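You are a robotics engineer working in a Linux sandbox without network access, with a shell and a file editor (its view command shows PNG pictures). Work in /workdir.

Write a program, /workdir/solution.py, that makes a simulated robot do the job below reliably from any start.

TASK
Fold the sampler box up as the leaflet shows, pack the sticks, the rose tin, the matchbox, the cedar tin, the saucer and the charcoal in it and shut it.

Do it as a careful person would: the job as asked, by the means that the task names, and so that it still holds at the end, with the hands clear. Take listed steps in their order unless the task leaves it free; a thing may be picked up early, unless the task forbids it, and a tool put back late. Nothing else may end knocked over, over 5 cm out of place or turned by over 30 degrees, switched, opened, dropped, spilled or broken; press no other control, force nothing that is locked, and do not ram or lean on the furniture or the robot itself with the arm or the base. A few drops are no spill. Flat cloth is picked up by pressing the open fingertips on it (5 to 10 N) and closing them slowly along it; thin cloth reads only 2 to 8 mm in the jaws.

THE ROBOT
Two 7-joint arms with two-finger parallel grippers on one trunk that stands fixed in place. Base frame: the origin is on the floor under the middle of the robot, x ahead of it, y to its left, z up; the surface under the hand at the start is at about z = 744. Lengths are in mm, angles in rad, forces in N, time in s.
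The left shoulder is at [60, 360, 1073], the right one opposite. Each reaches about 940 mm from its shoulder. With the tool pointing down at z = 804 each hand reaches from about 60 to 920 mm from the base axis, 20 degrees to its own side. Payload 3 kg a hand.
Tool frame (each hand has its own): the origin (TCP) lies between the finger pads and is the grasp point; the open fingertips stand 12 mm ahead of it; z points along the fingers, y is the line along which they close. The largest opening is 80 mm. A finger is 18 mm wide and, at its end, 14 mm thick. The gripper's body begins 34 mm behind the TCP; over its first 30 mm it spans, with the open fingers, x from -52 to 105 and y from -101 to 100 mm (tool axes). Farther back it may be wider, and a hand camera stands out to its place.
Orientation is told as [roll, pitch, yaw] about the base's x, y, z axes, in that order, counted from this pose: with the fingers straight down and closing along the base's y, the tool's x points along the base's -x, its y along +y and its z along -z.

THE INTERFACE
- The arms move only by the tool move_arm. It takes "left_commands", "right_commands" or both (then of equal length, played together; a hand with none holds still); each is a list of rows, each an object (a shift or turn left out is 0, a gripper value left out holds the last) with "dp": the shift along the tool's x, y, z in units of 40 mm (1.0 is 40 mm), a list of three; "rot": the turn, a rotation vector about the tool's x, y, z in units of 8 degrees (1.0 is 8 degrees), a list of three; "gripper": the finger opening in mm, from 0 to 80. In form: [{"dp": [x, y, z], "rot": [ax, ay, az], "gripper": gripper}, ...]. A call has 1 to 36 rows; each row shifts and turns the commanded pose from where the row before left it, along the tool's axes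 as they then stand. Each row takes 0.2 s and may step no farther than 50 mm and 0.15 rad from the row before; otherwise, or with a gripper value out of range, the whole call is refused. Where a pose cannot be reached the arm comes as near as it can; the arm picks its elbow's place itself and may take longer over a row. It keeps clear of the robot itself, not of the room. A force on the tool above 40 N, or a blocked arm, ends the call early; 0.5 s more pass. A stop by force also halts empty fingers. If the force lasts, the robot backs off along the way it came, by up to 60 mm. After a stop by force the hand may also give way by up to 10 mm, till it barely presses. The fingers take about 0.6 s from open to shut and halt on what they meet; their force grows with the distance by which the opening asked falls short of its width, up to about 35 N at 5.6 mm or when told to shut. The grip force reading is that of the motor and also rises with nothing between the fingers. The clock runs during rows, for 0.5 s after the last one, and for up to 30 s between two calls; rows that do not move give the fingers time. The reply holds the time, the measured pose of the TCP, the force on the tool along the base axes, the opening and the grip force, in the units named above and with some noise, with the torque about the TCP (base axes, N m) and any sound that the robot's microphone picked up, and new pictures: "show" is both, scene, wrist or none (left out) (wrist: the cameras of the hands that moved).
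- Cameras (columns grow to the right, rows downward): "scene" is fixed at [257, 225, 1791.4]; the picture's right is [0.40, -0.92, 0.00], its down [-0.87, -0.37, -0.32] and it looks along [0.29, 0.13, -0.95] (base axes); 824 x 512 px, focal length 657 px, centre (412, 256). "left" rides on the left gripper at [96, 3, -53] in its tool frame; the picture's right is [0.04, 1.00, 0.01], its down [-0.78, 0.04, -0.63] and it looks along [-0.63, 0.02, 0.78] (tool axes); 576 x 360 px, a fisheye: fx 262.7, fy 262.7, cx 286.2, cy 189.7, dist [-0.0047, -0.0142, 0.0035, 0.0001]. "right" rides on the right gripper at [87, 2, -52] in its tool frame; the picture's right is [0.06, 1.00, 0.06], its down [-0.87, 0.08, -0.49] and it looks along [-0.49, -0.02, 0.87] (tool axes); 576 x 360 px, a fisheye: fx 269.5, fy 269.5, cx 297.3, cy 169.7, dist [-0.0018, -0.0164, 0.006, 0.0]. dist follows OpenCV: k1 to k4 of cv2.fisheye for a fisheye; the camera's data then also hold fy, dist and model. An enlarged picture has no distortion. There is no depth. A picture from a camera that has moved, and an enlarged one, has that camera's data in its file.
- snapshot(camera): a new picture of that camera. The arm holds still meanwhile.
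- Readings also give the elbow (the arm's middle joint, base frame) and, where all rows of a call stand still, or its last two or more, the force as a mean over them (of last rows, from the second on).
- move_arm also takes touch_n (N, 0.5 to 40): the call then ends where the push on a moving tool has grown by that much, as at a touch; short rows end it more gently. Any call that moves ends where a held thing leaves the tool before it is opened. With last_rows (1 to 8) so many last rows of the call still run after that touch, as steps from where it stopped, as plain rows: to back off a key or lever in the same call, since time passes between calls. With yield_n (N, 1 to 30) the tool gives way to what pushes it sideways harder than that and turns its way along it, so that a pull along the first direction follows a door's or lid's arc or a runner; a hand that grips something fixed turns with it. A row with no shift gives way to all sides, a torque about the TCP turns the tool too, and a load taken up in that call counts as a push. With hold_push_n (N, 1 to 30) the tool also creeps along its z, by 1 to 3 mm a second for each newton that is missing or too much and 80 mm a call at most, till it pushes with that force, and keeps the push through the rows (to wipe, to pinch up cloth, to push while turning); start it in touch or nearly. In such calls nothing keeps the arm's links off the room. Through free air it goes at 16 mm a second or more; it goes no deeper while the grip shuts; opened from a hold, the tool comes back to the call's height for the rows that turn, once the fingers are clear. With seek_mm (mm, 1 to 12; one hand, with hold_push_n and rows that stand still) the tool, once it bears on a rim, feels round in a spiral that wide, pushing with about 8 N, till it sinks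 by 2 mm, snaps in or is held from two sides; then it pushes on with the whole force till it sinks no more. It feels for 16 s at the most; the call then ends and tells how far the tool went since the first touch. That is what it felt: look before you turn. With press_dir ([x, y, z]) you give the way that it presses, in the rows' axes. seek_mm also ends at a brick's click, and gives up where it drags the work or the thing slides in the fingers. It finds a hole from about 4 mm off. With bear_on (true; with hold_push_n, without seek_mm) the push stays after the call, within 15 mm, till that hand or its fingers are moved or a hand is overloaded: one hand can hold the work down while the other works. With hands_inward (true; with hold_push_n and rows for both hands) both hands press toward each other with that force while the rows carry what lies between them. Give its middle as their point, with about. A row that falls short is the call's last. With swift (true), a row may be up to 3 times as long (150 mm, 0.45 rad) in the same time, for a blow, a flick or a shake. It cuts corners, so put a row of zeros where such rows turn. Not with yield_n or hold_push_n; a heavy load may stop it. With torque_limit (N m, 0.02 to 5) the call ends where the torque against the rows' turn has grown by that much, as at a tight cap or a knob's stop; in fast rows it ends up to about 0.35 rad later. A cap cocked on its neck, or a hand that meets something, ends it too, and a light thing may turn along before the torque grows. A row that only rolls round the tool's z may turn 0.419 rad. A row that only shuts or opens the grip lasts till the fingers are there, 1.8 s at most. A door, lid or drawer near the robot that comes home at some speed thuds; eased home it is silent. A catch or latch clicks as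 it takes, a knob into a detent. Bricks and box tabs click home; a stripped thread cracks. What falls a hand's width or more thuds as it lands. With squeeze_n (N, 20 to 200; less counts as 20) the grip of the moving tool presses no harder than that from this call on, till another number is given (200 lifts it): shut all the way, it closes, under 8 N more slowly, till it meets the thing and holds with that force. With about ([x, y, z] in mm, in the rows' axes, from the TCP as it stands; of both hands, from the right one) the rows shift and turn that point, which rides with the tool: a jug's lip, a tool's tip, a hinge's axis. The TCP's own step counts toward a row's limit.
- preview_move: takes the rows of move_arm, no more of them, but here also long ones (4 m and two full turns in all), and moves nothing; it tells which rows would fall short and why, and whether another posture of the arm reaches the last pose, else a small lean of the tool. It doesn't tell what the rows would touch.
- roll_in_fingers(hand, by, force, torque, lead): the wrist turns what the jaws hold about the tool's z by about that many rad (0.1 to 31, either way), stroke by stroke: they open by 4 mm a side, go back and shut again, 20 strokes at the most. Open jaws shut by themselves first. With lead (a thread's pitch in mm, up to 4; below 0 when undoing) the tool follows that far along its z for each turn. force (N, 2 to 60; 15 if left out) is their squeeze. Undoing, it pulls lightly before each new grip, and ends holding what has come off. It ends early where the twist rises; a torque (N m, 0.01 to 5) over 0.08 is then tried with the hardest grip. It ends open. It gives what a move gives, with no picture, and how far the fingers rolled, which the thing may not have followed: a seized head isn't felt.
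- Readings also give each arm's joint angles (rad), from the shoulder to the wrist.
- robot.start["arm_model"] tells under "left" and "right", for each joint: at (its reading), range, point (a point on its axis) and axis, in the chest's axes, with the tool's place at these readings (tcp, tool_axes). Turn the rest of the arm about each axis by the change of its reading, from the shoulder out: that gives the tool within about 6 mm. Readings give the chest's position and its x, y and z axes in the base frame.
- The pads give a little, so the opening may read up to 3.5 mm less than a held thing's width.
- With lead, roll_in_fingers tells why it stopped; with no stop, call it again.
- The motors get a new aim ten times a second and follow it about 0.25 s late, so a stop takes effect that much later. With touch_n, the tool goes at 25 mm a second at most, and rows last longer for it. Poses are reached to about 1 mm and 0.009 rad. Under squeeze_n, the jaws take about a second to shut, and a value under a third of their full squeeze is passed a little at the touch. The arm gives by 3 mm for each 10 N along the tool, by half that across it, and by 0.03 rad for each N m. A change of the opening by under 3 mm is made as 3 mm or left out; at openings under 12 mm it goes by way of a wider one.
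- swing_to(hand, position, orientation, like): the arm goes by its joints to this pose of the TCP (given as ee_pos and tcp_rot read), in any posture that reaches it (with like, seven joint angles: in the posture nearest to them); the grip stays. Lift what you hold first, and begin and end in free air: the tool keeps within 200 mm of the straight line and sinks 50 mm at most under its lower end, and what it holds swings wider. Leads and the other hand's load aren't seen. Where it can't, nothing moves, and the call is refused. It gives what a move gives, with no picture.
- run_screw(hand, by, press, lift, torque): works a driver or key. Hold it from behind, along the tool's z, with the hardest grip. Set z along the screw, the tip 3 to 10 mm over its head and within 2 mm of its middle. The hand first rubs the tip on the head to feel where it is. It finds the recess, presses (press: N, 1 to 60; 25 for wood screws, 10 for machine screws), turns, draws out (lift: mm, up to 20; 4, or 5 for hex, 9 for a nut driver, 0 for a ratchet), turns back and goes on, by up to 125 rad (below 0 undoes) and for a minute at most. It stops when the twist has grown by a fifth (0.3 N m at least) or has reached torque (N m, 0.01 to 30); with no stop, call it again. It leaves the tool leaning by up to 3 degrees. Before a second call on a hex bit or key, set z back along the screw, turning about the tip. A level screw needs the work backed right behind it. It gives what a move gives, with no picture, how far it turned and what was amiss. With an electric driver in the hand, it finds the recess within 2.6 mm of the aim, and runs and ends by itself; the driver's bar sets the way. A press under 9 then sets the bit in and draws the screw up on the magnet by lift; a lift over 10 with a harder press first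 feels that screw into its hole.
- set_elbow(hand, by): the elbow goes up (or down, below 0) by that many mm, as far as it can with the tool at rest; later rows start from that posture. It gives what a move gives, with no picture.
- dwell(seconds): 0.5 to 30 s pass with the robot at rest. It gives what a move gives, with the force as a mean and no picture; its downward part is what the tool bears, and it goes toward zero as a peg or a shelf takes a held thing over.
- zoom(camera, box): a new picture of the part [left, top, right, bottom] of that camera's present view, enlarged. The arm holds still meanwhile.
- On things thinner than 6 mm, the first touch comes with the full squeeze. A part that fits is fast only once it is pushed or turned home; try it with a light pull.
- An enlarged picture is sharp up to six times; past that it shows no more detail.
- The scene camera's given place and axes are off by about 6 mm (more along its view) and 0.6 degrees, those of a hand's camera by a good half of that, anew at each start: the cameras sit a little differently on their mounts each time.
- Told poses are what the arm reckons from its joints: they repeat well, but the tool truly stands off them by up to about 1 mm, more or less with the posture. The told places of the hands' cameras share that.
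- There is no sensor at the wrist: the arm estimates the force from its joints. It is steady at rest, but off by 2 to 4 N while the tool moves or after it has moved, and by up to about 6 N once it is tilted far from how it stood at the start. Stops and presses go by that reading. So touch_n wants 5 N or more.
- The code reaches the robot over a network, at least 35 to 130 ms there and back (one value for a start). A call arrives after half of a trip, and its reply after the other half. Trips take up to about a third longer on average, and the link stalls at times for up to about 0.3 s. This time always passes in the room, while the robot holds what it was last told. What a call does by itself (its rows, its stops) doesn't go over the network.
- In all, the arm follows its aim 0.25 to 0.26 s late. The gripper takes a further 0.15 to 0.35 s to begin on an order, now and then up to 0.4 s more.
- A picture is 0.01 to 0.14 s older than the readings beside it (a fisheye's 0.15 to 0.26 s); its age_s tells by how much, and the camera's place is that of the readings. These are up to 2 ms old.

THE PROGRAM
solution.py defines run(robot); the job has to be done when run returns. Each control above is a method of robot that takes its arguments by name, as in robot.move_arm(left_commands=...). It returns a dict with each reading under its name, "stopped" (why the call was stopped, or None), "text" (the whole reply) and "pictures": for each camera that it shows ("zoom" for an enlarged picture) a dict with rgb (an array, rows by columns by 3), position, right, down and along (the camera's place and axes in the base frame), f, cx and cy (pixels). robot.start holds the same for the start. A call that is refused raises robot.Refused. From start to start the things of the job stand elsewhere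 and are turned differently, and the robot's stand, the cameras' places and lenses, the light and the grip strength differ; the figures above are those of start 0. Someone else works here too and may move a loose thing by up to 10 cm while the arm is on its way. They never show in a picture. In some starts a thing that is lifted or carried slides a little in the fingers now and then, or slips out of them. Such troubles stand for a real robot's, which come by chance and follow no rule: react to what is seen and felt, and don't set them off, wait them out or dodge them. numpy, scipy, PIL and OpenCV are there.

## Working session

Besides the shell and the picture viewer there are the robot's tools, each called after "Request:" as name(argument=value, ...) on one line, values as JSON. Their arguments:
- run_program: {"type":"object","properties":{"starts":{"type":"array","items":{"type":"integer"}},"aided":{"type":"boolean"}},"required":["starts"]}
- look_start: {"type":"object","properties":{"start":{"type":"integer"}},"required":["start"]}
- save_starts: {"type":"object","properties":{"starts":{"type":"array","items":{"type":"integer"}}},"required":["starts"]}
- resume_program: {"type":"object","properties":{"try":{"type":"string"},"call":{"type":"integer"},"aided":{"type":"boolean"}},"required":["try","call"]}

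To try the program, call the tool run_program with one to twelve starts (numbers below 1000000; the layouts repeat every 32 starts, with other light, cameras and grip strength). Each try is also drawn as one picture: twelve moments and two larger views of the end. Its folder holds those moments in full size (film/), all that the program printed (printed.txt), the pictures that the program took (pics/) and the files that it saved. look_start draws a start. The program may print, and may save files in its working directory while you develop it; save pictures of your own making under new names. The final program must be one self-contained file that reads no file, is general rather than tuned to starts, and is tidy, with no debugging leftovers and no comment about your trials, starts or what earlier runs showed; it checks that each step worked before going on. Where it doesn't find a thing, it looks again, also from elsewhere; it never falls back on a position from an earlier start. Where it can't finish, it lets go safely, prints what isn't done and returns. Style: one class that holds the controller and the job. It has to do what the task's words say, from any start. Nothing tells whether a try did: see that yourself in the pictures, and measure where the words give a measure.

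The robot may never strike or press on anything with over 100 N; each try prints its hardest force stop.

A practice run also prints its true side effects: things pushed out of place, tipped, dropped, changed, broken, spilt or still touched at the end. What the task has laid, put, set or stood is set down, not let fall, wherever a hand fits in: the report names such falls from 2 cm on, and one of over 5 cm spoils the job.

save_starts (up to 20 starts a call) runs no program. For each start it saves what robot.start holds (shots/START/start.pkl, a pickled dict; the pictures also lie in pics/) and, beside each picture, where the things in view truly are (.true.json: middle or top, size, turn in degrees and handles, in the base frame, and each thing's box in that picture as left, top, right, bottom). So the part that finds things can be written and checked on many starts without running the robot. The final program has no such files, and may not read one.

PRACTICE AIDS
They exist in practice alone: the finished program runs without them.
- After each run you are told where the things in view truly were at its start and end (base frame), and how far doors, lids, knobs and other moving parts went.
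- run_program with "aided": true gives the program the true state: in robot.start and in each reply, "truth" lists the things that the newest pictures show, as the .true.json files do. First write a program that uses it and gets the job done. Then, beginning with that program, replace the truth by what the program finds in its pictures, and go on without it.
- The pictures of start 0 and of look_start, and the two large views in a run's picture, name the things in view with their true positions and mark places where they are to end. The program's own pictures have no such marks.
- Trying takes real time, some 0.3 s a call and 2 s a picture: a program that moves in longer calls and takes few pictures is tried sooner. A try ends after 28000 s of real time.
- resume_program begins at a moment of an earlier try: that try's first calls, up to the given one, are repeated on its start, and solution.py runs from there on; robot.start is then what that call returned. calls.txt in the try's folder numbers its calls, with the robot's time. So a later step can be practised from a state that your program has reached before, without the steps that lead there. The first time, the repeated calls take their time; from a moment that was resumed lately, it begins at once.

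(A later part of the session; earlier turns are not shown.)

```bash
cd /workdir && cat dev/hook.py | cut -c1-260; cat dev/sm; cat dev/lg; cat dev/build
```

```text
# ---- dev only ----
import pickle, time, traceback, sys
np.set_printoptions(suppress=True, precision=1, linewidth=200)
STATE=None; STOP=None; MAXFAIL=3
TN={'near side':'left side','far side':'right side','near front ear':'left front ear','far front ear':'right front ear','near back ear':'left back ear','far back ear':'right back ear','near wing':'left lid wing','far wing':'right lid wing','flap':'lid flap'}
SH={n:''.join(w[0] for w in n.split()).upper() if ' ' in n else n for n in HINGES}; SH['far wing']='FWg'; SH['near wing']='NWg'
f1=lambda v:'['+' '.join('%.1f'%x for x in v)+']'
f0=lambda v:'['+' '.join('%.0f'%x for x in v)+']'
class Counted:
    def __init__(s,robot,n): s._r=robot; s.n=n; s.start=robot.start; s.Refused=robot.Refused; s.truth={}; s.seen=set(); s.take(robot.start); s.log=open('log.txt','w')
    def p(s,*a): print(*a,file=s.log,flush=True)
    def take(s,r):
        for t in r.get('truth') or []: s.truth[t['name']]=t; s.seen.add(t['name'])
    def __getattr__(s,k):
        f=getattr(s._r,k)
        def g(**kw):
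            s.n+=1
            pre=s.__dict__.get('last',s.start)
            try: r=f(**kw)
            except s.Refused as e: s.p('  ! refused',k,str(e)[:200]); raise
            s.take(r)
            if 'left_joint angles' in r: s.last=r
            if k=='move_arm' and 'arms' in s.__dict__ and not r['stopped']:
                for h in HANDS:
                    rows=kw.get(h+'_commands')
                    if not rows: continue
                    arm=s.arms[h]; q=vec(*pre[h+'_joint angles'])[None]; p,R=[a[0] for a in forward(arm,q)[:2]]
                    for row in rows:
                        p=p+R@vec(*row['dp'])*40; R=R@rotation(np.radians(8*vec(*row['rot'])))
                        if any(row['dp']) or any(row['rot']): q=solve(arm,q,(p,R),2)[0]
                    if abs(q[0]-r[h+'_joint angles']).max()>0.12: s.p('  ! DRIFT #%d'%s.n,h[0],pre[h+'_joint angles'],'pred',q[0].round(2).tolist(),'got',r[h+'_joint angles'])
            if k in ('move_arm','swing_to'):
                extra=[l for l in r['text'].split('\n') if not l.startswith(('time','left_','right_','chest','left joints','right joints','stops so far','stopped in'))]
                if extra: s.p('  ! #%d'%s.n,str(extra)[:260])
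            return r
        return g
class Dev(BoxJob):
    def p(s,*a): s.robot.p(*a)
    def where(s):
        f=sys._getframe(2)
        while f.f_code.co_name in ('go','grip','move','travel','touch','release','close_on'): f=f.f_back
        return '%s:%d'%(f.f_code.co_name[:14],f.f_lineno-f.f_code.co_firstlineno)
    def hand(s,h):
        p,R=s.measured(h); return '%s%s F%s w%.1f'%(h[0],f0(s.to_box(p+R[:,2]*12)),f0(rz(-s.box['yaw'])@s.force(h)),s.opening(h))
    def move(s,left=(),right=(),**k):
        try: return super().move(left,right,**k)
        finally: s.p('    m #%d'%s.robot.n,s.where(),*[s.hand(h) for h,w in zip(HANDS,(left,right)) if w or np.linalg.norm(s.force(h))>7],'c%.0f'%clearance(*[balls(s.arms[h],s.joints(h)[None]) for h in HANDS])[0])
    def travel(s,h,*a,**k):
        super().travel(h,*a,**k); s.p('    m #%d travel'%s.robot.n,s.hand(h),f1(s.reading[h+'_joint angles']),f0(s.reading[h+'_elbow']))
    def view(s,name,picture=None):
        v=super().view(name,picture); s.robot.views=getattr(s.robot,'__dict__').get('views',[])+[v]; return v
    def note(s,tag,extra=''):
        T=s.robot.truth; seen=s.robot.seen; o=[]
        if 'sampler box' in seen:
            t=T['sampler box']; o.append('err%s y%.1f'%(f1(s.to_box(vec(*t['centre']))-(0,0,1.5)),t['yaw']-s.box['yaw'])+(' TILT%d'%t['tilt'] if t['tilt'] else ''))
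        for n in HINGES:
            k='sampler box '+TN.get(n,n); t=T[k]['now'] if k in seen else None
            shown=s.robot.__dict__.setdefault('shown',{}); old=shown.get(n,(0,0)); cur=(s.box[n],old[1] if t is None else t)
            if max(abs(cur[0]-old[0]),abs(cur[1]-old[1]))>2.5: shown[n]=cur; o.append('%s=%.0f'%(SH[n],s.box[n])+('' if t is not None and abs(t-s.box[n])<1.6 else '?' if t is None else '(%.0f)'%t))
        s.p('  L #%d'%s.robot.n,tag,extra,*o)
        V=s.robot.__dict__.get('views',[]); ims=[]
        for v in V:
            cam=corrected(v,s.errors[v['name']]); im=v['rgb'].copy(); ids,px,nr,kind=expected_edges(cam,s.box,v['blockers']); off=seek_edges(v,px,nr,kind,np.full(len(px),4.))
            for p,o_ in zip(px,off): cv2.circle(im,tuple(np.int32(p*16).tolist()),14,(0,255,0) if abs(o_)<3 else (0,80,255),-1,shift=4)
            cv2.putText(im,'%d %s'%(s.robot.n,tag),(4,14),0,.5,(255,255,0),1); ims.append(cv2.resize(im,(576,360)))
        if ims: cv2.imwrite('fit%03d.jpg'%s.robot.n,np.hstack(ims[-4:])[:,:,::-1])
        if V: pickle.dump(dict(views=[{k:x for k,x in v.items() if k not in ('materials','brightness')} for v in V],box=s.box,before=getattr(s,'before',None),errors=s.errors,edge=s.edge,truth={k:T[k] for k in seen}),open('look%03d.pkl'%s.robot.n,'wb'))
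        s.robot.views=[]; s.robot.seen=set()
    def look(s,*hands,**k):
        s.robot.seen=set(); s.robot.views=[]; b=dict(s.box); s.before=(b,k); r=super().look(*hands,**k)
        s.note(s.where(),'%.2f mv%s'%(r,f0([*(rz(-b['yaw'])@vec(s.box['x']-b['x'],s.box['y']-b['y'],0))[:2],s.box['yaw']-b['yaw']]))); return r
    def terr(s,t):
        T=s.robot.truth.get(t['name'])
        if not T or t['name'] not in s.robot.seen: return t['name'][:3]+'?'
        return t['name'][:3]+f1(rz(-s.box['yaw'])@(vec(*T['centre'])-t['foot']-(0,0,t['size'][2]/2)))+('' if is_round(t) else 'y%.0f'%wrap(T['yaw']-t['yaw'],180))+(' TILT%d'%T['tilt'] if T['tilt'] else '')
    def keep(s,kind,**k):
        V=s.robot.__dict__.get('views',[])
        if V: pickle.dump(dict(view={a:x for a,x in s.cameras(V[-1:])[0].items() if a not in ('materials','brightness')},box=s.box,truth={a:s.robot.truth[a] for a in s.robot.seen},**k),open('%s%03d.pkl'%(kind,s.robot.n),'wb'))
        s.robot.views=[]; s.robot.seen=set()
    def spot_things(s,names):
        try: super().spot_things(names)
        finally: s.p('  S #%d'%s.robot.n,*[s.terr(s.things[n]) for n in names if n in s.things]); s.keep('spot')
    def look_at(s,h,seen):
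        s.robot.seen=set(); t=seen
        try: t=super().look_at(h,seen); return t
        finally: s.p('  A #%d'%s.robot.n,h[0],s.terr(t),'mv%.0f'%np.linalg.norm(t['foot']-seen['foot'])); s.keep('at',seen=seen,thing=t)
    def close_on(s,h,*a,**k):
        super().close_on(h,*a,**k); s.took=s.measured(h)
    def slide_in_hand(s,h,taken):
        s.robot.seen=set(); o=super().slide_in_hand(h,taken); t=taken[1]; p,R=s.measured(h); Q=R@s.took[1].T
        held=dict(t,foot=p+Q@(t['foot']-s.took[0]),yaw=t['yaw']+np.degrees(rotvec(Q)[2]))
        s.p('  H #%d'%s.robot.n,f1(rz(-s.box['yaw'])@o),s.terr(dict(held,foot=held['foot']+o)),'w%.1f'%s.opening(h)); s.keep('held',thing=held,pose=s.measured(h)); return o
    def report(s,name,e):
        print(name,e); s.p('!! SETBACK',str(e)[:150],[(f.name,f.lineno) for f in traceback.extract_tb(e.__traceback__)[1:] if f.lineno<Counted.take.__code__.co_firstlineno][:4])
        if s.box: s.peek('setback',*HANDS,'scene')
        s.fails=getattr(s,'fails',0)+1
        if s.fails>MAXFAIL: raise RuntimeError('dev stop')
    def pack(s,n):
        super().pack(n); C={t['name']:t for t in s.contents()}; s.p('  P #%d'%s.robot.n,f1(s.packed[n]['foot'][:2]-PLACES[n][0]),*[s.terr(C[k]) for k in (s.packed if len(s.packed)==6 else [n])]); s.keep('packed',things=C)
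    def find_astray(s,n):
        s.robot.seen=set(); s.robot.views=[]; d=s.astray[n]; t0=time.time()
        try: super().find_astray(n)
        finally:
            t=s.things.get(n); s.p('  F #%d'%s.robot.n,n,'%.0fs'%(time.time()-t0),*([s.terr(t),f0(s.to_box(t['foot'])),f0(t['size']),t.get('aslant')] if t else ['not found']))
            pickle.dump(dict(views=[{a:x for a,x in c.items() if a not in ('materials','brightness')} for c in s.cameras(s.robot.views)],job={a:b for a,b in s.__dict__.items() if a not in ('robot','reading')},dropped=d,truth={a:s.robot.truth[a] for a in s.robo
    def survey(s):
        super().survey(); s.note('survey','edge %.0f skew %.1f leaf %.0f'%(s.from_edge(),s.box['yaw']-s.edge[1],s.leaflet)+('(%s)'%f0(s.on_table(vec(*s.robot.truth['box leaflet']['centre']))[:2]-(0,210)) if 'box leaflet' in s.robot.truth else ''))
def run(robot):
    st=pickle.loads(STATE) if STATE else None
    robot=Counted(robot,st['n'] if st else 0); states={}
    if st: job=Dev.__new__(Dev); job.__dict__.update(st['job']); job.robot=robot; job.reading=robot.start; job.arms['right']['wall'],=job.walls()[1]
    else: job=Dev(robot)
    t0=time.time(); robot.arms=job.arms; job.__dict__.setdefault('clicks',0); job.__dict__.setdefault('leeway',0); job.__dict__.setdefault('astray',{})
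    if isinstance(job.packed,list): L=job.packed; job.packed={}; [job.check_place(job.things[n],job.things[n]) for n in L]
    job.__dict__.setdefault('loose',[n for n in HINGES if n not in LOCKED])
    try:
        for k,(name,step) in enumerate(job.steps().items()):
            key=name.replace(' the ',' ').replace(' ','_')
            if st and key!=st['next'] and not states: continue
            if k and (states or not st): job.reading=robot.dwell(seconds=0.5)
            states[robot.n]=pickle.dumps(dict(n=robot.n,next=key,job={a:b for a,b in job.__dict__.items() if a not in ('robot','reading')}))
            robot.p('==',key,'MARK',robot.n,'%.0fs'%(time.time()-t0))
            if key==STOP: break
            if not job.attempt(name,step): raise RuntimeError('gave up')
        else:
            job.reading=robot.dwell(seconds=0.5); robot.p('== END MARK',robot.n,'%.0fs'%(time.time()-t0))
            states[robot.n]=pickle.dumps(dict(n=robot.n,next=None,job={a:b for a,b in job.__dict__.items() if a not in ('robot','reading')}))
    except Exception as e:
        robot.p('!! FAIL',repr(e),[(f.name,f.lineno) for f in traceback.extract_tb(e.__traceback__)[1:]])
        for h in HANDS: robot.p('  ! q',h,job.reading[h+'_joint angles'])
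        robot.views=[]; robot.seen=set(); [job.view(n) for n in (*HANDS,'scene')]; job.note('fail')
    finally: pickle.dump(states,open('states.pkl','wb'))
def peek(s,tag,*cams):
    s.robot.seen=set(); s.robot.views=[]; [s.view(c) for c in cams or HANDS]; s.note(tag)
Dev.peek=peek
#!/bin/bash
# sm N : one summary per run (setbacks with the step they came in)
cd /workdir; for D in $(ls -d runs/* | tail -${1:-1}); do echo "## $D $(grep '^==' $D/log.txt | tail -1)"; awk '/^==/{s=$2" "$4} /^!!|leant|struck/{print "  " s, $0}' $D/log.txt | sed 's/; the commanded pose is now the measured one//; s/!! SETBACK//' | cut -c1-${CUT:-200}; done
#!/bin/bash
# lg [N last runs] : short logs ; env M=1 shows moves, FROM=step, T=tail lines
cd /workdir; for D in $(ls -d runs/* | tail -${1:-1}); do echo "#### $D"; sed -n "/${FROM:-==}/,\$p" $D/log.txt | ( [ -n "$M" ] && cat || grep -v '^    m' ) | cut -c1-${CUT:-230} | tail -${T:-200}; tail -3 $D/printed.txt | cut -c1-200; done
#!/bin/bash
# build [final] | build [TRY CALL [NEXTSTEP]] ; env STOP=step, X=extra.py
cd /workdir
if [ "$1" = final ]; then cat src/*.py > solution.py; else cat src/*.py dev/hook.py $X > solution.py
[ -n "$MF" ] && echo "MAXFAIL=$MF" >> solution.py
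[ -n "$STOP" ] && echo "STOP='$STOP'" >> solution.py
[ -n "$2" ] && python3 -c "
import pickle
s=pickle.loads(pickle.load(open('runs/$1/states.pkl','rb'))[$2])
if '$3': s['next']='$3'
print('STATE=',repr(pickle.dumps(s)))" >> solution.py; fi
python3 -m py_compile solution.py
```

```bash
cd /workdir/dev && export OMP_NUM_THREADS=1 && time python3 t_dry.py 2>&1 | grep -v SINK | cut -c1-200 | tail -40
```

```text
1 564s ch,95..........,st,ro,ma,ce,ce,sa,ch
2 569s ce,95...,120,95..,200..,st,ro,ma,ce,sa,ch,ch  far side:elbow-1
4 609s sa,ch,95..........,st,ro,ro,ma,ce,ce,sa,ch
5 589s ce,95..........,st,ro,ro,ma,ma,ce,sa,ch  rose tin:limr-7
6 525s 95,145,95........,st,ro,ma,ce,sa,ch
7 611s st,sa,ch,95.......,120..,st,ro,ma,ma,ce,sa,ch  far side:elbow-1
8 566s ro,ce,95.......,75..,st,ro,ma,ce,sa,ch
9 544s ma,95,145,95.....,120..,st,ro,ma,ce,sa,ch
11 615s st,ce,95..........,st,ro,ro,ma,ce,sa,sa,ch  rose tin:limr-1
12 565s ro,95..........,st,ro,ma,ce,sa,ch,ch near side:clear-2
13 524s 95...,120,95..,200..,st,ro,ma,ce,sa,ch
14 566s ch,95..........,st,ro,ma,ce,ce,sa,ch  far side:elbow-1
15 564s sa,ch,95.......,145..,st,ro,ma,ce,sa,ch
16 568s ch,75,95......,120..,st,ro,ma,ma,ce,sa,ch back ears:liml-2
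17 545s st,95.......,170..,st,ro,ma,ce,sa,ch  far side:elbow-1
20 564s ma,ce,95.......,120..,st,ro,ma,ce,sa,ch ear space:elbow-1 near wing:selfl-2
21 545s 95..........,st,ro,ma,ce,sa,ch,ch  far side:elbow-1
23 571s ma,95.......,200..,st,ro,ma,ce,ce,sa,ch  far side:elbow-2
24 587s ma,sa,95.......,120..,st,ro,ma,ce,sa,ch,ch ear space:elbow-1 near side:leafr-5
25 526s 95,120,95.,170,95,145,120,200..,st,ro,ma,ce,sa,ch ront ears:elbow-1
26 588s ce,ch,95,145,95,120,170,95,145,120,200..,st,st,ro,ma,ce,sa,ch he sticks:limr-0
27 543s ro,95..........,st,ro,ma,ce,sa,ch  far side:elbow-1
28 544s sa,95.......,145..,st,ro,ma,ce,sa,ch back ears:liml-0
29 563s ma,95..........,st,ro,ma,ma,ce,sa,ch
30 547s 95,75..,95...,145..,st,ro,ma,ma,ce,sa,ch  far side:elbow-1 ront ears:elbow-1 near wing:selfl-3
31 543s 95.......,120..,st,ro,ma,ce,ce,sa,ch
real	3m26.645s
user	6m44.317s
sys	0m0.394s
```

```bash
cd /workdir && rm -rf /tmp/src_097 && cp -r src /tmp/src_097 && MF=8 dev/build
```

```text
(no output)
```

Request:
run_program(starts=[320,323,342,330,338,339,321,328,333,334,336,324])

```text
start 320: the program ran to its end; ended at 843 s after 573 calls; force stops 0; side effects: none; picture: runs/097_start320/film.png
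truly, at the start (base frame, mm): sampler box middle [468.0, 395.0, 745.0], turned 27.0 degrees; sticks middle [680.0, 169.0, 754.0], turned 29.0 degrees; sampler box inside top [467.0, 397.0, 747.0], turned 27.0 degrees; rose tin middle [628.0, 216.0, 755.0], turned 141.0 degrees; matchbox middle [824.0, 107.0, 752.0], turned -174.0 degrees; cedar tin middle [808.0, 287.0, 755.0], turned 36.0 degrees; saucer middle [576.0, 147.0, 752.0], turned 100.0 degrees; charcoal middle [704.0, 75.0, 754.0], turned 122.0 degrees; sampler box left side middle [369.0, 345.0, 745.0], turned to 0.0 degrees (shut 90.0, open 0.0); sampler box left front ear middle [420.0, 245.0, 745.0], turned to -0.0 degrees (shut 90.0, open 0.0); sampler box front wall middle [518.0, 296.0, 745.0], turned to -0.0 degrees (shut 90.0, open 0.0); sampler box wall top middle [531.0, 271.0, 745.0], turned to -0.0 degrees (shut 90.0, open 0.0); sampler box left back ear middle [318.0, 443.0, 745.0], turned to 0.0 degrees (shut 90.0, open 0.0); sampler box inner wall middle [544.0, 247.0, 745.0], turned to 0.0 degrees (shut 90.0, open 0.0); sampler box back wall middle [417.0, 494.0, 745.0], turned to -0.0 degrees (shut 90.0, open 0.0); sampler box right side middle [567.0, 446.0, 745.0], turned to 0.0 degrees (shut 90.0, open 0.0)
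truly, at the end (base frame, mm): sampler box back wall middle [489.0, 340.0, 770.0], turned to 87.6 degrees (shut 90.0, open 0.0); box leaflet middle [694.0, 560.0, 877.0], turned -55.0 degrees; sampler box left back ear middle [443.0, 304.0, 770.0], turned to 89.6 degrees (shut 90.0, open 0.0); sampler box lid middle [534.0, 274.0, 791.0], turned to 94.7 degrees (shut 90.0, open 0.0); sampler box right side middle [610.0, 316.0, 770.0], turned to 89.6 degrees (shut 90.0, open 0.0); sampler box left lid wing middle [468.0, 226.0, 772.0], turned to 92.4 degrees (shut 90.0, open 0.0); sampler box left side middle [466.0, 219.0, 770.0], turned to 89.6 degrees (shut 90.0, open 0.0); sampler box left front ear middle [537.0, 166.0, 770.0], turned to 89.6 degrees (shut 90.0, open 0.0); sampler box wall top middle [585.0, 198.0, 795.0], turned to 87.7 degrees (shut 90.0, open 0.0)
truly, parts that move: sampler box left side turns from 90 (shut) to 0 (open) degrees: 0 at the start, 0 to 133.6 on the way, 89.6 at the end; sampler box left front ear turns from 90 (shut) to 0 (open) degrees: -0 at the start, -0 to 107.1 on the way, 89.6 at the end; sampler box front wall turns from 90 (shut) to 0 (open) degrees: -0 at the start, -0 to 90.7 on the way, 89.4 at the end; sampler box wall top turns from 90 (shut) to 0 (open) degrees: -0 at the start, -0 to 98.8 on the way, 87.7 at the end; sampler box left back ear turns from 90 (shut) to 0 (open) degrees: 0 at the start, 0 to 90 on the way, 89.6 at the end; sampler box inner wall turns from 90 (shut) to 0 (open) degrees: 0 at the start, 0 to 108.3 on the way, 91.4 at the end; sampler box back wall turns from 90 (shut) to 0 (open) degrees: -0 at the start, -2.4 to 90.5 on the way, 87.6 at the end; sampler box right side turns from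 90 (shut) to 0 (open) degrees: 0 at the start, 0 to 134.5 on the way, 89.6 at the end
clear space the rose tin is not between the fingers

start 323: the program ran to its end; ended at 780 s after 525 calls; force stops 0; side effects: none; picture: runs/097_start323/film.png
truly, at the start (base frame, mm): sampler box middle [411.0, 17.0, 733.0], turned -2.0 degrees; sticks middle [441.0, -325.0, 741.0], turned -124.0 degrees; sampler box inside top [411.0, 19.0, 734.0], turned -2.0 degrees; rose tin middle [621.0, -443.0, 742.0], turned -10.0 degrees; matchbox middle [635.0, -351.0, 739.0], turned 47.0 degrees; cedar tin middle [318.0, -318.0, 742.0], turned 91.0 degrees; saucer middle [295.0, -252.0, 740.0], turned 175.0 degrees; charcoal middle [549.0, -322.0, 741.0], turned -64.0 degrees; box leaflet middle [688.0, -54.0, 864.0], turned -98.0 degrees; sampler box right side middle [522.0, 13.0, 733.0], turned to 0.0 degrees (shut 90.0, open 0.0); sampler box right front ear middle [518.0, -100.0, 733.0], turned to -0.0 degrees (shut 90.0, open 0.0); sampler box right back ear middle [526.0, 123.0, 733.0], turned to 0.0 degrees (shut 90.0, open 0.0); sampler box front wall middle [407.0, -94.0, 733.0], turned to -0.0 degrees (shut 90.0, open 0.0); sampler box wall top middle [406.0, -122.0, 733.0], turned to -0.0 degrees (shut 90.0, open 0.0); sampler box inner wall middle [405.0, -150.0, 733.0], turned to -0.0 degrees (shut 90.0, open 0.0); sampler box back wall middle [415.0, 128.0, 733.0], turned to -0.0 degrees (shut 90.0, open 0.0)
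truly, at the end (base frame, mm): sampler box middle [434.0, -69.0, 733.0], turned -9.0 degrees; sampler box inside top [435.0, -68.0, 734.0], turned -9.0 degrees; green leaf bowl middle [426.0, 500.0, 746.0], turned -118.0 degrees; sampler box wall top middle [421.0, -152.0, 782.0], turned to 88.3 degrees (shut 90.0, open 0.0); sampler box front wall middle [421.0, -155.0, 758.0], turned to 89.4 degrees (shut 90.0, open 0.0); sampler box inner wall middle [422.0, -148.0, 758.0], turned to 90.9 degrees (shut 90.0, open 0.0); yellow leaf bowl middle [518.0, 487.0, 746.0], turned -83.0 degrees; sampler box lid flap middle [422.0, -144.0, 755.0], turned to 84.9 degrees (shut 90.0, open 0.0); sampler box left front ear middle [364.0, -143.0, 758.0], turned to 89.6 degrees (shut 90.0, open 0.0); sampler box lid middle [436.0, -62.0, 779.0], turned to 94.7 degrees (shut 90.0, open 0.0); sampler box right side middle [520.0, -83.0, 758.0], turned to 89.6 degrees (shut 90.0, open 0.0); pink leaf bowl middle [602.0, 475.0, 746.0], turned -133.0 degrees; sampler box left lid wing middle [355.0, -52.0, 760.0], turned to 93.5 degrees (shut 90.0, open 0.0); sampler box left side middle [349.0, -56.0, 758.0], turned to 89.6 degrees (shut 90.0, open 0.0); box leaflet middle [688.0, -54.0, 864.0], turned -98.0 degrees; sampler box back wall middle [448.0, 17.0, 758.0], turned to 87.6 degrees (shut 90.0, open 0.0)
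truly, parts that move: sampler box right side turns from 90 (shut) to 0 (open) degrees: 0 at the start, 0 to 134.7 on the way, 89.6 at the end; sampler box right front ear turns from 90 (shut) to 0 (open) degrees: -0 at the start, -0.4 to 93.9 on the way, 89.6 at the end; sampler box right back ear turns from 90 (shut) to 0 (open) degrees: 0 at the start, -0.5 to 90.1 on the way, 89.5 at the end; sampler box front wall turns from 90 (shut) to 0 (open) degrees: -0 at the start, -0.1 to 90.8 on the way, 89.4 at the end; sampler box wall top turns from 90 (shut) to 0 (open) degrees: -0 at the start, -0 to 98.5 on the way, 88.3 at the end; sampler box inner wall turns from 90 (shut) to 0 (open) degrees: -0 at the start, -0 to 108.8 on the way, 90.9 at the end; sampler box back wall turns from 90 (shut) to 0 (open) degrees: -0 at the start, -2.4 to 90.5 on the way, 87.6 at the end; sampler box lid turns from 90 (shut) to 0 (open) degrees: 0 at the start, -0.1 to 94.7 on the way, 94.7 at the end

start 342: the program ran to its end; ended at 130 s after 88 calls; force stops 0; side effects: none; picture: runs/097_start342/film.png
truly, at the start (base frame, mm): sampler box middle [486.0, 349.0, 745.0], turned 44.0 degrees; sticks middle [644.0, 44.0, 753.0], turned 113.0 degrees; sampler box inside top [485.0, 350.0, 746.0], turned 44.0 degrees; rose tin middle [891.0, 227.0, 754.0], turned 49.0 degrees; matchbox middle [795.0, 66.0, 751.0], turned -48.0 degrees; cedar tin middle [567.0, -2.0, 754.0], turned -19.0 degrees; saucer middle [777.0, 210.0, 751.0], turned 104.0 degrees; charcoal middle [686.0, 164.0, 753.0], turned 143.0 degrees; sampler box left side middle [406.0, 272.0, 745.0], turned to 0.0 degrees (shut 90.0, open 0.0); sampler box back wall middle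 [408.0, 429.0, 745.0], turned to -0.0 degrees (shut 90.0, open 0.0); sampler box left back ear middle [329.0, 351.0, 745.0], turned to 0.0 degrees (shut 90.0, open 0.0); sampler box front wall middle [563.0, 269.0, 745.0], turned to -0.0 degrees (shut 90.0, open 0.0); sampler box left front ear middle [484.0, 191.0, 745.0], turned to -0.0 degrees (shut 90.0, open 0.0); sampler box right side middle [566.0, 426.0, 745.0], turned to 0.0 degrees (shut 90.0, open 0.0); sampler box right back ear middle [489.0, 506.0, 745.0], turned to 0.0 degrees (shut 90.0, open 0.0); sampler box wall top middle [582.0, 249.0, 745.0], turned to -0.0 degrees (shut 90.0, open 0.0)
truly, at the end (base frame, mm): sampler box middle [486.0, 349.0, 745.0], turned 44.0 degrees; sticks middle [644.0, 44.0, 753.0], turned 113.0 degrees; sampler box inside top [484.0, 350.0, 746.0], turned 44.0 degrees; rose tin middle [891.0, 227.0, 754.0], turned 49.0 degrees; matchbox middle [795.0, 66.0, 751.0], turned -48.0 degrees; cedar tin middle [567.0, -2.0, 754.0], turned -19.0 degrees; saucer middle [777.0, 210.0, 751.0], turned 104.0 degrees; charcoal middle [686.0, 164.0, 753.0], turned 143.0 degrees; sampler box right lid wing middle [405.0, 577.0, 745.0], turned to 0.0 degrees (shut 90.0, open 0.0); sampler box lid middle [335.0, 505.0, 745.0], turned to 0.0 degrees (shut 90.0, open 0.0); sampler box right back ear middle [488.0, 505.0, 745.0], turned to 0.0 degrees (shut 90.0, open 0.0); sampler box back wall middle [408.0, 429.0, 745.0], turned to -0.0 degrees (shut 90.0, open 0.0); sampler box lid flap middle [264.0, 578.0, 745.0], turned to 0.0 degrees (shut 90.0, open 0.0); sampler box left lid wing middle [260.0, 437.0, 745.0], turned to 0.0 degrees (shut 90.0, open 0.0); sampler box right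 side middle [566.0, 426.0, 745.0], turned to 0.0 degrees (shut 90.0, open 0.0); sampler box left back ear middle [329.0, 351.0, 745.0], turned to 0.0 degrees (shut 90.0, open 0.0)
truly, parts that move: sampler box left side turns from 90 (shut) to 0 (open) degrees: 0 at the start, 0 to 0 on the way, 0 at the end; sampler box back wall turns from 90 (shut) to 0 (open) degrees: -0 at the start, -0 to -0 on the way, -0 at the end; sampler box left back ear turns from 90 (shut) to 0 (open) degrees: 0 at the start, 0 to 0 on the way, 0 at the end; sampler box front wall turns from 90 (shut) to 0 (open) degrees: -0 at the start, -0 to -0 on the way, 0 at the end; sampler box left front ear turns from 90 (shut) to 0 (open) degrees: -0 at the start, -0 to -0 on the way, 0 at the end; sampler box right side turns from 90 (shut) to 0 (open) degrees: 0 at the start, 0 to 0 on the way, 0 at the end; sampler box right back ear turns from 90 (shut) to 0 (open) degrees: 0 at the start, 0 to 0 on the way, 0 at the end; sampler box wall top turns from 90 (shut) to 0 (open) degrees: -0 at the start, -0 to -0 on the way, -0 at the end
clear space the right arm was stopped on its way
clear space the right arm was stopped on its way
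clear space the right arm was stopped on its way
clear space the right arm was stopped on its way
clear space the right arm was stopped on its way

start 330: the program ran to its end; ended at 752 s after 491 calls; force stops 0; side effects: none; picture: runs/097_start330/film.png
truly, at the start (base frame, mm): sampler box middle [425.0, -36.0, 748.0], turned -13.0 degrees; sticks middle [447.0, -447.0, 757.0], turned 104.0 degrees; sampler box inside top [425.0, -34.0, 750.0], turned -13.0 degrees; rose tin middle [657.0, -383.0, 758.0], turned 39.0 degrees; matchbox middle [346.0, -336.0, 755.0], turned -49.0 degrees; cedar tin middle [628.0, -469.0, 758.0], turned -142.0 degrees; saucer middle [306.0, -425.0, 755.0], turned 62.0 degrees; charcoal middle [548.0, -386.0, 757.0], turned 23.0 degrees; sampler box left side middle [316.0, -11.0, 748.0], turned to -0.0 degrees (shut 90.0, open 0.0); sampler box front wall middle [400.0, -144.0, 748.0], turned to -0.0 degrees (shut 90.0, open 0.0); sampler box back wall middle [450.0, 72.0, 748.0], turned to -0.0 degrees (shut 90.0, open 0.0); sampler box right side middle [533.0, -61.0, 748.0], turned to 0.0 degrees (shut 90.0, open 0.0); sampler box wall top middle [394.0, -172.0, 748.0], turned to -0.0 degrees (shut 90.0, open 0.0); sampler box left front ear middle [291.0, -121.0, 748.0], turned to -0.0 degrees (shut 90.0, open 0.0); sampler box left back ear middle [341.0, 97.0, 748.0], turned to 0.0 degrees (shut 90.0, open 0.0); sampler box inner wall middle [387.0, -198.0, 748.0], turned to 0.0 degrees (shut 90.0, open 0.0)
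truly, at the end (base frame, mm): sampler box inside top [447.0, -101.0, 750.0], turned -10.0 degrees; sampler box wall top middle [432.0, -185.0, 798.0], turned to 88.9 degrees (shut 90.0, open 0.0); sampler box front wall middle [431.0, -188.0, 773.0], turned to 89.4 degrees (shut 90.0, open 0.0); sampler box inner wall middle [433.0, -181.0, 773.0], turned to 90.2 degrees (shut 90.0, open 0.0); sampler box lid flap middle [434.0, -177.0, 771.0], turned to 85.0 degrees (shut 90.0, open 0.0); sampler box left front ear middle [376.0, -174.0, 773.0], turned to 89.6 degrees (shut 90.0, open 0.0); sampler box lid middle [448.0, -96.0, 794.0], turned to 94.7 degrees (shut 90.0, open 0.0); sampler box right side middle [532.0, -118.0, 773.0], turned to 89.6 degrees (shut 90.0, open 0.0); sampler box left lid wing middle [368.0, -83.0, 775.0], turned to 92.9 degrees (shut 90.0, open 0.0); sampler box left side middle [362.0, -87.0, 773.0], turned to 89.6 degrees (shut 90.0, open 0.0); sampler box back wall middle [463.0, -16.0, 773.0], turned to 87.6 degrees (shut 90.0, open 0.0); sampler box left back ear middle [404.0, -10.0, 773.0], turned to 89.5 degrees (shut 90.0, open 0.0); pink leaf bowl middle [650.0, 435.0, 762.0], turned -135.0 degrees; box leaflet middle [725.0, -95.0, 880.0], turned -100.0 degrees
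truly, parts that move: sampler box left side turns from 90 (shut) to 0 (open) degrees: -0 at the start, -0 to 133.6 on the way, 89.6 at the end; sampler box front wall turns from 90 (shut) to 0 (open) degrees: -0 at the start, -0 to 90.9 on the way, 89.4 at the end; sampler box back wall turns from 90 (shut) to 0 (open) degrees: -0 at the start, -2.4 to 90.5 on the way, 87.6 at the end; sampler box right side turns from 90 (shut) to 0 (open) degrees: 0 at the start, 0 to 134.3 on the way, 89.6 at the end; sampler box wall top turns from 90 (shut) to 0 (open) degrees: -0 at the start, -0 to 98.2 on the way, 88.9 at the end; sampler box left front ear turns from 90 (shut) to 0 (open) degrees: -0 at the start, -0 to 108.6 on the way, 89.6 at the end; sampler box left back ear turns from 90 (shut) to 0 (open) degrees: 0 at the start, 0 to 90.7 on the way, 89.5 at the end; sampler box inner wall turns from 90 (shut) to 0 (open) degrees: 0 at the start, 0 to 109 on the way, 90.2 at the end

start 338: the program ran to its end; ended at 735 s after 480 calls; force stops 0; side effects: none; picture: runs/097_start338/film.png
truly, at the start (base frame, mm): sampler box middle [435.0, 102.0, 748.0], turned 7.0 degrees; sticks middle [502.0, -186.0, 757.0], turned 56.0 degrees; sampler box inside top [435.0, 104.0, 750.0], turned 7.0 degrees; rose tin middle [644.0, -112.0, 758.0], turned 3.0 degrees; matchbox middle [410.0, -162.0, 755.0], turned -33.0 degrees; cedar tin middle [496.0, -316.0, 758.0], turned -159.0 degrees; saucer middle [582.0, -298.0, 755.0], turned -74.0 degrees; charcoal middle [673.0, -255.0, 757.0], turned -81.0 degrees; box leaflet middle [726.0, 160.0, 880.0], turned -79.0 degrees; sampler box right side middle [546.0, 115.0, 748.0], turned to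 0.0 degrees (shut 90.0, open 0.0); sampler box right front ear middle [559.0, 3.0, 748.0], turned to -0.0 degrees (shut 90.0, open 0.0); sampler box right back ear middle [533.0, 225.0, 748.0], turned to 0.0 degrees (shut 90.0, open 0.0); sampler box front wall middle [448.0, -9.0, 748.0], turned to -0.0 degrees (shut 90.0, open 0.0); sampler box back wall middle [423.0, 212.0, 748.0], turned to -0.0 degrees (shut 90.0, open 0.0); sampler box wall top middle [451.0, -36.0, 748.0], turned to -0.0 degrees (shut 90.0, open 0.0); sampler box inner wall middle [455.0, -64.0, 748.0], turned to 0.0 degrees (shut 90.0, open 0.0)
truly, at the end (base frame, mm): sampler box middle [513.0, 65.0, 748.0], turned 11.0 degrees; sampler box inside top [513.0, 67.0, 750.0], turned 11.0 degrees; yellow leaf bowl middle [381.0, 613.0, 762.0], turned -64.0 degrees; pink leaf bowl middle [465.0, 630.0, 762.0], turned -114.0 degrees; green leaf bowl middle [289.0, 596.0, 762.0], turned -99.0 degrees; sampler box left front ear middle [472.0, -27.0, 773.0], turned to 89.6 degrees (shut 90.0, open 0.0); sampler box wall top middle [529.0, -17.0, 798.0], turned to 88.1 degrees (shut 90.0, open 0.0); sampler box front wall middle [529.0, -20.0, 773.0], turned to 89.4 degrees (shut 90.0, open 0.0); sampler box inner wall middle [528.0, -13.0, 773.0], turned to 91.1 degrees (shut 90.0, open 0.0); burner leaflet middle [591.0, 827.0, 880.0], turned -79.0 degrees; sampler box left side middle [428.0, 49.0, 773.0], turned to 89.6 degrees (shut 90.0, open 0.0); sampler box left lid wing middle [433.0, 55.0, 775.0], turned to 93.8 degrees (shut 90.0, open 0.0); sampler box lid middle [512.0, 72.0, 794.0], turned to 94.7 degrees (shut 90.0, open 0.0)
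truly, parts that move: sampler box right side turns from 90 (shut) to 0 (open) degrees: 0 at the start, 0 to 134.2 on the way, 89.6 at the end; sampler box right front ear turns from 90 (shut) to 0 (open) degrees: -0 at the start, -0.1 to 92.1 on the way, 89.6 at the end; sampler box right back ear turns from 90 (shut) to 0 (open) degrees: 0 at the start, -0.1 to 90.1 on the way, 89.5 at the end; sampler box front wall turns from 90 (shut) to 0 (open) degrees: -0 at the start, -0 to 90.7 on the way, 89.4 at the end; sampler box back wall turns from 90 (shut) to 0 (open) degrees: -0 at the start, -2.5 to 90.5 on the way, 87.6 at the end; sampler box wall top turns from 90 (shut) to 0 (open) degrees: -0 at the start, -0 to 98.6 on the way, 88.1 at the end; sampler box inner wall turns from 90 (shut) to 0 (open) degrees: 0 at the start, 0 to 108.8 on the way, 91.1 at the end; sampler box lid turns from 90 (shut) to 0 (open) degrees: 0 at the start, 0 to 94.7 on the way, 94.7 at the end

start 339: the program ran to its end; ended at 779 s after 504 calls; force stops 0; side effects: none; picture: runs/097_start339/film.png
truly, at the start (base frame, mm): sampler box middle [532.0, -71.0, 739.0], turned -15.0 degrees; sticks middle [502.0, -562.0, 748.0], turned -30.0 degrees; sampler box inside top [532.0, -69.0, 741.0], turned -15.0 degrees; rose tin middle [621.0, -539.0, 749.0], turned 9.0 degrees; matchbox middle [434.0, -312.0, 746.0], turned 71.0 degrees; cedar tin middle [674.0, -407.0, 749.0], turned 176.0 degrees; saucer middle [564.0, -415.0, 746.0], turned -179.0 degrees; charcoal middle [598.0, -336.0, 748.0], turned -97.0 degrees; sampler box back wall middle [561.0, 37.0, 739.0], turned to -0.0 degrees (shut 90.0, open 0.0); sampler box right back ear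 middle [668.0, 7.0, 739.0], turned to 0.0 degrees (shut 90.0, open 0.0); box leaflet middle [798.0, -91.0, 870.0], turned -97.0 degrees; sampler box right side middle [639.0, -100.0, 739.0], turned to 0.0 degrees (shut 90.0, open 0.0); sampler box lid middle [589.0, 139.0, 739.0], turned to 0.0 degrees (shut 90.0, open 0.0); sampler box left back ear middle [454.0, 66.0, 739.0], turned to 0.0 degrees (shut 90.0, open 0.0); sampler box left side middle [424.0, -41.0, 739.0], turned to 0.0 degrees (shut 90.0, open 0.0); sampler box right lid wing middle [687.0, 115.0, 739.0], turned to 0.0 degrees (shut 90.0, open 0.0)
truly, at the end (base frame, mm): sampler box middle [471.0, -117.0, 739.0], turned -8.0 degrees; sampler box inside top [472.0, -115.0, 741.0], turned -8.0 degrees; sampler box wall top middle [459.0, -200.0, 788.0], turned to 87.9 degrees (shut 90.0, open 0.0); sampler box front wall middle [459.0, -203.0, 764.0], turned to 89.4 degrees (shut 90.0, open 0.0); sampler box inner wall middle [460.0, -196.0, 764.0], turned to 91.3 degrees (shut 90.0, open 0.0); sampler box lid flap middle [461.0, -191.0, 761.0], turned to 85.0 degrees (shut 90.0, open 0.0); sampler box left front ear middle [403.0, -191.0, 764.0], turned to 89.6 degrees (shut 90.0, open 0.0); sampler box lid middle [472.0, -110.0, 785.0], turned to 94.7 degrees (shut 90.0, open 0.0); green leaf bowl middle [504.0, 441.0, 753.0], turned -115.0 degrees; sampler box left lid wing middle [392.0, -101.0, 766.0], turned to 91.8 degrees (shut 90.0, open 0.0); sampler box left side middle [386.0, -105.0, 764.0], turned to 89.6 degrees (shut 90.0, open 0.0); sampler box right side middle [557.0, -130.0, 764.0], turned to 89.6 degrees (shut 90.0, open 0.0); yellow leaf bowl middle [597.0, 433.0, 753.0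], turned -80.0 degrees; sampler box back wall middle [484.0, -30.0, 764.0], turned to 87.6 degrees (shut 90.0, open 0.0); sampler box left back ear middle [425.0, -26.0, 764.0], turned to 89.6 degrees (shut 90.0, open 0.0); blue pond dish middle [648.0, 599.0, 752.0], turned -95.0 degrees
truly, parts that move: sampler box back wall turns from 90 (shut) to 0 (open) degrees: -0 at the start, -2.2 to 90.5 on the way, 87.6 at the end; sampler box right back ear turns from 90 (shut) to 0 (open) degrees: 0 at the start, -1.6 to 90.1 on the way, 89.5 at the end; sampler box right side turns from 90 (shut) to 0 (open) degrees: 0 at the start, 0 to 135.9 on the way, 89.6 at the end; sampler box lid turns from 90 (shut) to 0 (open) degrees: 0 at the start, -0.2 to 94.7 on the way, 94.7 at the end; sampler box left back ear turns from 90 (shut) to 0 (open) degrees: 0 at the start, -0.6 to 91.6 on the way, 89.6 at the end; sampler box left side turns from 90 (shut) to 0 (open) degrees: 0 at the start, 0 to 133.6 on the way, 89.6 at the end; sampler box right lid wing turns from 90 (shut) to 0 (open) degrees: 0 at the start, 0 to 172 on the way, 94 at the end; sampler box left lid wing turns from 90 (shut) to 0 (open) degrees: 0 at the start, 0 to 172 on the way, 91.8 at the end
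lock the front wall the inner wall does not go down

start 321: the program ran to its end; ended at 682 s after 385 calls; force stops 8, the hardest at 44 N; side effects: the hand isn't clear of sampler; picture: runs/097_start321/film.png
truly, at the start (base frame, mm): sampler box middle [647.0, -2.0, 736.0], turned 7.0 degrees; sticks middle [604.0, -395.0, 744.0], turned -86.0 degrees; sampler box inside top [647.0, 0.0, 737.0], turned 7.0 degrees; rose tin middle [692.0, -256.0, 745.0], turned -1.0 degrees; matchbox middle [768.0, -254.0, 742.0], turned 21.0 degrees; cedar tin middle [909.0, -230.0, 745.0], turned -18.0 degrees; saucer middle [818.0, -310.0, 743.0], turned 98.0 degrees; charcoal middle [626.0, -246.0, 744.0], turned 111.0 degrees; sampler box left side middle [537.0, -15.0, 736.0], turned to 0.0 degrees (shut 90.0, open 0.0); sampler box left back ear middle [524.0, 95.0, 736.0], turned to 0.0 degrees (shut 90.0, open 0.0); sampler box inner wall middle [667.0, -167.0, 736.0], turned to 0.0 degrees (shut 90.0, open 0.0); sampler box wall top middle [664.0, -140.0, 736.0], turned to -0.0 degrees (shut 90.0, open 0.0); sampler box left front ear middle [551.0, -127.0, 736.0], turned to -0.0 degrees (shut 90.0, open 0.0); sampler box back wall middle [634.0, 109.0, 736.0], turned to -0.0 degrees (shut 90.0, open 0.0); sampler box left lid wing middle [521.0, 205.0, 736.0], turned to 0.0 degrees (shut 90.0, open 0.0); sampler box front wall middle [661.0, -112.0, 736.0], turned to -0.0 degrees (shut 90.0, open 0.0)
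truly, at the end (base frame, mm): sampler box middle [616.0, 187.0, 737.0], turned -16.0 degrees; sticks middle [604.0, -395.0, 744.0], turned -86.0 degrees; sampler box inside top [616.0, 189.0, 739.0], turned -16.0 degrees; rose tin middle [692.0, -256.0, 745.0], turned -1.0 degrees; matchbox middle [768.0, -254.0, 742.0], turned 21.0 degrees; cedar tin middle [909.0, -230.0, 745.0], turned -18.0 degrees; saucer middle [818.0, -310.0, 743.0], turned 98.0 degrees; charcoal middle [610.0, -271.0, 744.0], turned 110.0 degrees; sampler box inner wall middle [585.0, 81.0, 746.0], turned to 92.2 degrees (shut 90.0, open 0.0); sampler box front wall middle [585.0, 81.0, 739.0], turned to 8.1 degrees (shut 90.0, open 0.0); sampler box wall top middle [578.0, 58.0, 746.0], turned to 88.1 degrees (shut 90.0, open 0.0); sampler box right front ear middle [656.0, 84.0, 769.0], turned to 82.7 degrees (shut 90.0, open 0.0); sampler box left front ear middle [511.0, 116.0, 771.0], turned to 61.6 degrees (shut 90.0, open 0.0); sampler box right side middle [707.0, 160.0, 760.0], turned to 69.6 degrees (shut 90.0, open 0.0); sampler box left side middle [519.0, 216.0, 757.0], turned to 53.6 degrees (shut 90.0, open 0.0); sampler box back wall middle [647.0, 294.0, 738.0], turned to -2.7 degrees (shut 90.0, open 0.0)
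truly, parts that move: sampler box left side turns from 90 (shut) to 0 (open) degrees: 0 at the start, 0 to 133.6 on the way, 53.6 at the end; sampler box left back ear turns from 90 (shut) to 0 (open) degrees: 0 at the start, -0.2 to 1.3 on the way, -0.2 at the end; sampler box inner wall turns from 90 (shut) to 0 (open) degrees: 0 at the start, 0 to 102.9 on the way, 92.2 at the end; sampler box wall top turns from 90 (shut) to 0 (open) degrees: -0 at the start, -0 to 99.1 on the way, 88.1 at the end; sampler box left front ear turns from 90 (shut) to 0 (open) degrees: -0 at the start, -0.1 to 106.2 on the way, 61.6 at the end; sampler box back wall turns from 90 (shut) to 0 (open) degrees: -0 at the start, -18 to 2.5 on the way, -2.7 at the end; sampler box left lid wing turns from 90 (shut) to 0 (open) degrees: 0 at the start, 0 to 0.5 on the way, 0.5 at the end; sampler box front wall turns from 90 (shut) to 0 (open) degrees: -0 at the start, -0 to 90.7 on the way, 8.1 at the end
lock the front wall the inner wall does not go down
lock the front wall the tabs do not take
lock the front wall the tabs do not take
lock the front wall the tabs do not take
lock the front wall the tabs do not take

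start 328: the program ran to its end; ended at 833 s after 554 calls; force stops 0; side effects: none; picture: runs/097_start328/film.png
truly, at the start (base frame, mm): sampler box middle [533.0, 7.0, 740.0], turned 16.0 degrees; sticks middle [522.0, -416.0, 748.0], turned 84.0 degrees; sampler box inside top [533.0, 9.0, 741.0], turned 16.0 degrees; rose tin middle [646.0, -214.0, 749.0], turned -161.0 degrees; matchbox middle [627.0, -309.0, 746.0], turned -39.0 degrees; cedar tin middle [568.0, -229.0, 749.0], turned -52.0 degrees; saucer middle [816.0, -260.0, 747.0], turned -5.0 degrees; charcoal middle [829.0, -384.0, 748.0], turned 150.0 degrees; box leaflet middle [830.0, 48.0, 871.0], turned -87.0 degrees; sampler box right side middle [640.0, 38.0, 740.0], turned to 0.0 degrees (shut 90.0, open 0.0); sampler box left front ear middle [458.0, -132.0, 740.0], turned to -0.0 degrees (shut 90.0, open 0.0); sampler box right front ear middle [671.0, -70.0, 740.0], turned to -0.0 degrees (shut 90.0, open 0.0); sampler box right back ear middle [609.0, 144.0, 740.0], turned to 0.0 degrees (shut 90.0, open 0.0); sampler box inner wall middle [580.0, -153.0, 740.0], turned to -0.0 degrees (shut 90.0, open 0.0); sampler box front wall middle [564.0, -100.0, 740.0], turned to -0.0 degrees (shut 90.0, open 0.0); sampler box back wall middle [503.0, 114.0, 740.0], turned to -0.0 degrees (shut 90.0, open 0.0)
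truly, at the end (base frame, mm): sampler box inside top [497.0, -11.0, 741.0], turned 1.0 degrees; yellow leaf bowl middle [555.0, 543.0, 753.0], turned -72.0 degrees; sampler box wall top middle [498.0, -96.0, 789.0], turned to 88.7 degrees (shut 90.0, open 0.0); sampler box left front ear middle [441.0, -97.0, 765.0], turned to 89.6 degrees (shut 90.0, open 0.0); sampler box front wall middle [498.0, -99.0, 765.0], turned to 89.4 degrees (shut 90.0, open 0.0); sampler box inner wall middle [498.0, -92.0, 765.0], turned to 90.4 degrees (shut 90.0, open 0.0); sampler box lid flap middle [498.0, -88.0, 762.0], turned to 85.0 degrees (shut 90.0, open 0.0); pink leaf bowl middle [640.0, 549.0, 753.0], turned -122.0 degrees; blue pond dish middle [581.0, 715.0, 753.0], turned -87.0 degrees; sampler box lid middle [497.0, -5.0, 786.0], turned to 94.7 degrees (shut 90.0, open 0.0); sampler box left side middle [410.0, -14.0, 765.0], turned to 89.6 degrees (shut 90.0, open 0.0); sampler box left lid wing middle [416.0, -9.0, 767.0], turned to 93.4 degrees (shut 90.0, open 0.0); sampler box right side middle [583.0, -11.0, 765.0], turned to 89.6 degrees (shut 90.0, open 0.0); sampler box left back ear middle [436.0, 70.0, 765.0], turned to 89.5 degrees (shut 90.0, open 0.0); sampler box back wall middle [495.0, 75.0, 765.0], turned to 87.6 degrees (shut 90.0, open 0.0)
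truly, parts that move: sampler box right side turns from 90 (shut) to 0 (open) degrees: 0 at the start, 0 to 133.1 on the way, 89.6 at the end; sampler box left front ear turns from 90 (shut) to 0 (open) degrees: -0 at the start, -0.2 to 108.3 on the way, 89.6 at the end; sampler box right front ear turns from 90 (shut) to 0 (open) degrees: -0 at the start, -0 to 97.9 on the way, 89.6 at the end; sampler box right back ear turns from 90 (shut) to 0 (open) degrees: 0 at the start, 0 to 90.7 on the way, 89.5 at the end; sampler box inner wall turns from 90 (shut) to 0 (open) degrees: -0 at the start, -0 to 107.5 on the way, 90.4 at the end; sampler box front wall turns from 90 (shut) to 0 (open) degrees: -0 at the start, -0 to 90.9 on the way, 89.4 at the end; sampler box back wall turns from 90 (shut) to 0 (open) degrees: -0 at the start, -2.4 to 90.5 on the way, 87.6 at the end; sampler box left lid wing turns from 90 (shut) to 0 (open) degrees: 0 at the start, 0 to 172 on the way, 93.4 at the end
pack the saucer something slipped out of the fingers

start 333: the program ran to its end; ended at 670 s after 466 calls; force stops 0; side effects: none; picture: runs/097_start333/film.png
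truly, at the start (base frame, mm): sampler box middle [523.0, 68.0, 743.0], turned 6.0 degrees; sticks middle [540.0, -236.0, 752.0], turned 82.0 degrees; sampler box inside top [523.0, 70.0, 745.0], turned 6.0 degrees; rose tin middle [461.0, -243.0, 753.0], turned 53.0 degrees; matchbox middle [767.0, -218.0, 750.0], turned 65.0 degrees; cedar tin middle [608.0, -287.0, 753.0], turned -16.0 degrees; saucer middle [559.0, -356.0, 750.0], turned 43.0 degrees; charcoal middle [729.0, -320.0, 752.0], turned -134.0 degrees; sampler box left side middle [413.0, 56.0, 743.0], turned to 0.0 degrees (shut 90.0, open 0.0); sampler box front wall middle [535.0, -42.0, 743.0], turned to -0.0 degrees (shut 90.0, open 0.0); sampler box back wall middle [511.0, 179.0, 743.0], turned to -0.0 degrees (shut 90.0, open 0.0); sampler box right side middle [634.0, 81.0, 743.0], turned to 0.0 degrees (shut 90.0, open 0.0); sampler box wall top middle [538.0, -70.0, 743.0], turned to -0.0 degrees (shut 90.0, open 0.0); sampler box left front ear middle [425.0, -56.0, 743.0], turned to -0.0 degrees (shut 90.0, open 0.0); sampler box inner wall middle [541.0, -97.0, 743.0], turned to 0.0 degrees (shut 90.0, open 0.0); sampler box left back ear middle [401.0, 166.0, 743.0], turned to 0.0 degrees (shut 90.0, open 0.0)
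truly, at the end (base frame, mm): sampler box inside top [522.0, 17.0, 745.0], turned 3.0 degrees; sampler box wall top middle [527.0, -68.0, 792.0], turned to 87.6 degrees (shut 90.0, open 0.0); sampler box left front ear middle [469.0, -71.0, 768.0], turned to 89.6 degrees (shut 90.0, open 0.0); sampler box front wall middle [527.0, -71.0, 768.0], turned to 89.4 degrees (shut 90.0, open 0.0); sampler box inner wall middle [527.0, -64.0, 768.0], turned to 91.6 degrees (shut 90.0, open 0.0); sampler box lid flap middle [526.0, -60.0, 765.0], turned to 85.0 degrees (shut 90.0, open 0.0); sampler box left side middle [436.0, 11.0, 768.0], turned to 89.6 degrees (shut 90.0, open 0.0); sampler box left lid wing middle [441.0, 16.0, 770.0], turned to 93.1 degrees (shut 90.0, open 0.0); sampler box lid middle [522.0, 22.0, 789.0], turned to 94.7 degrees (shut 90.0, open 0.0); sampler box right side middle [609.0, 20.0, 768.0], turned to 89.6 degrees (shut 90.0, open 0.0); burner leaflet middle [727.0, 771.0, 874.0], turned -87.0 degrees; sampler box left back ear middle [459.0, 95.0, 768.0], turned to 89.6 degrees (shut 90.0, open 0.0)
truly, parts that move: sampler box left side turns from 90 (shut) to 0 (open) degrees: 0 at the start, 0 to 133.3 on the way, 89.6 at the end; sampler box front wall turns from 90 (shut) to 0 (open) degrees: -0 at the start, -0 to 91.2 on the way, 89.4 at the end; sampler box back wall turns from 90 (shut) to 0 (open) degrees: -0 at the start, -2.6 to 90.5 on the way, 87.6 at the end; sampler box right side turns from 90 (shut) to 0 (open) degrees: 0 at the start, 0 to 134.4 on the way, 89.6 at the end; sampler box wall top turns from 90 (shut) to 0 (open) degrees: -0 at the start, -0 to 98.9 on the way, 87.6 at the end; sampler box left front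 ear turns from 90 (shut) to 0 (open) degrees: -0 at the start, -0 to 108.2 on the way, 89.6 at the end; sampler box inner wall turns from 90 (shut) to 0 (open) degrees: 0 at the start, 0 to 108.5 on the way, 91.6 at the end; sampler box left back ear turns from 90 (shut) to 0 (open) degrees: 0 at the start, 0 to 91.4 on the way, 89.6 at the end

start 334: the program ran to its end; ended at 782 s after 543 calls; force stops 0; side effects: none; picture: runs/097_start334/film.png
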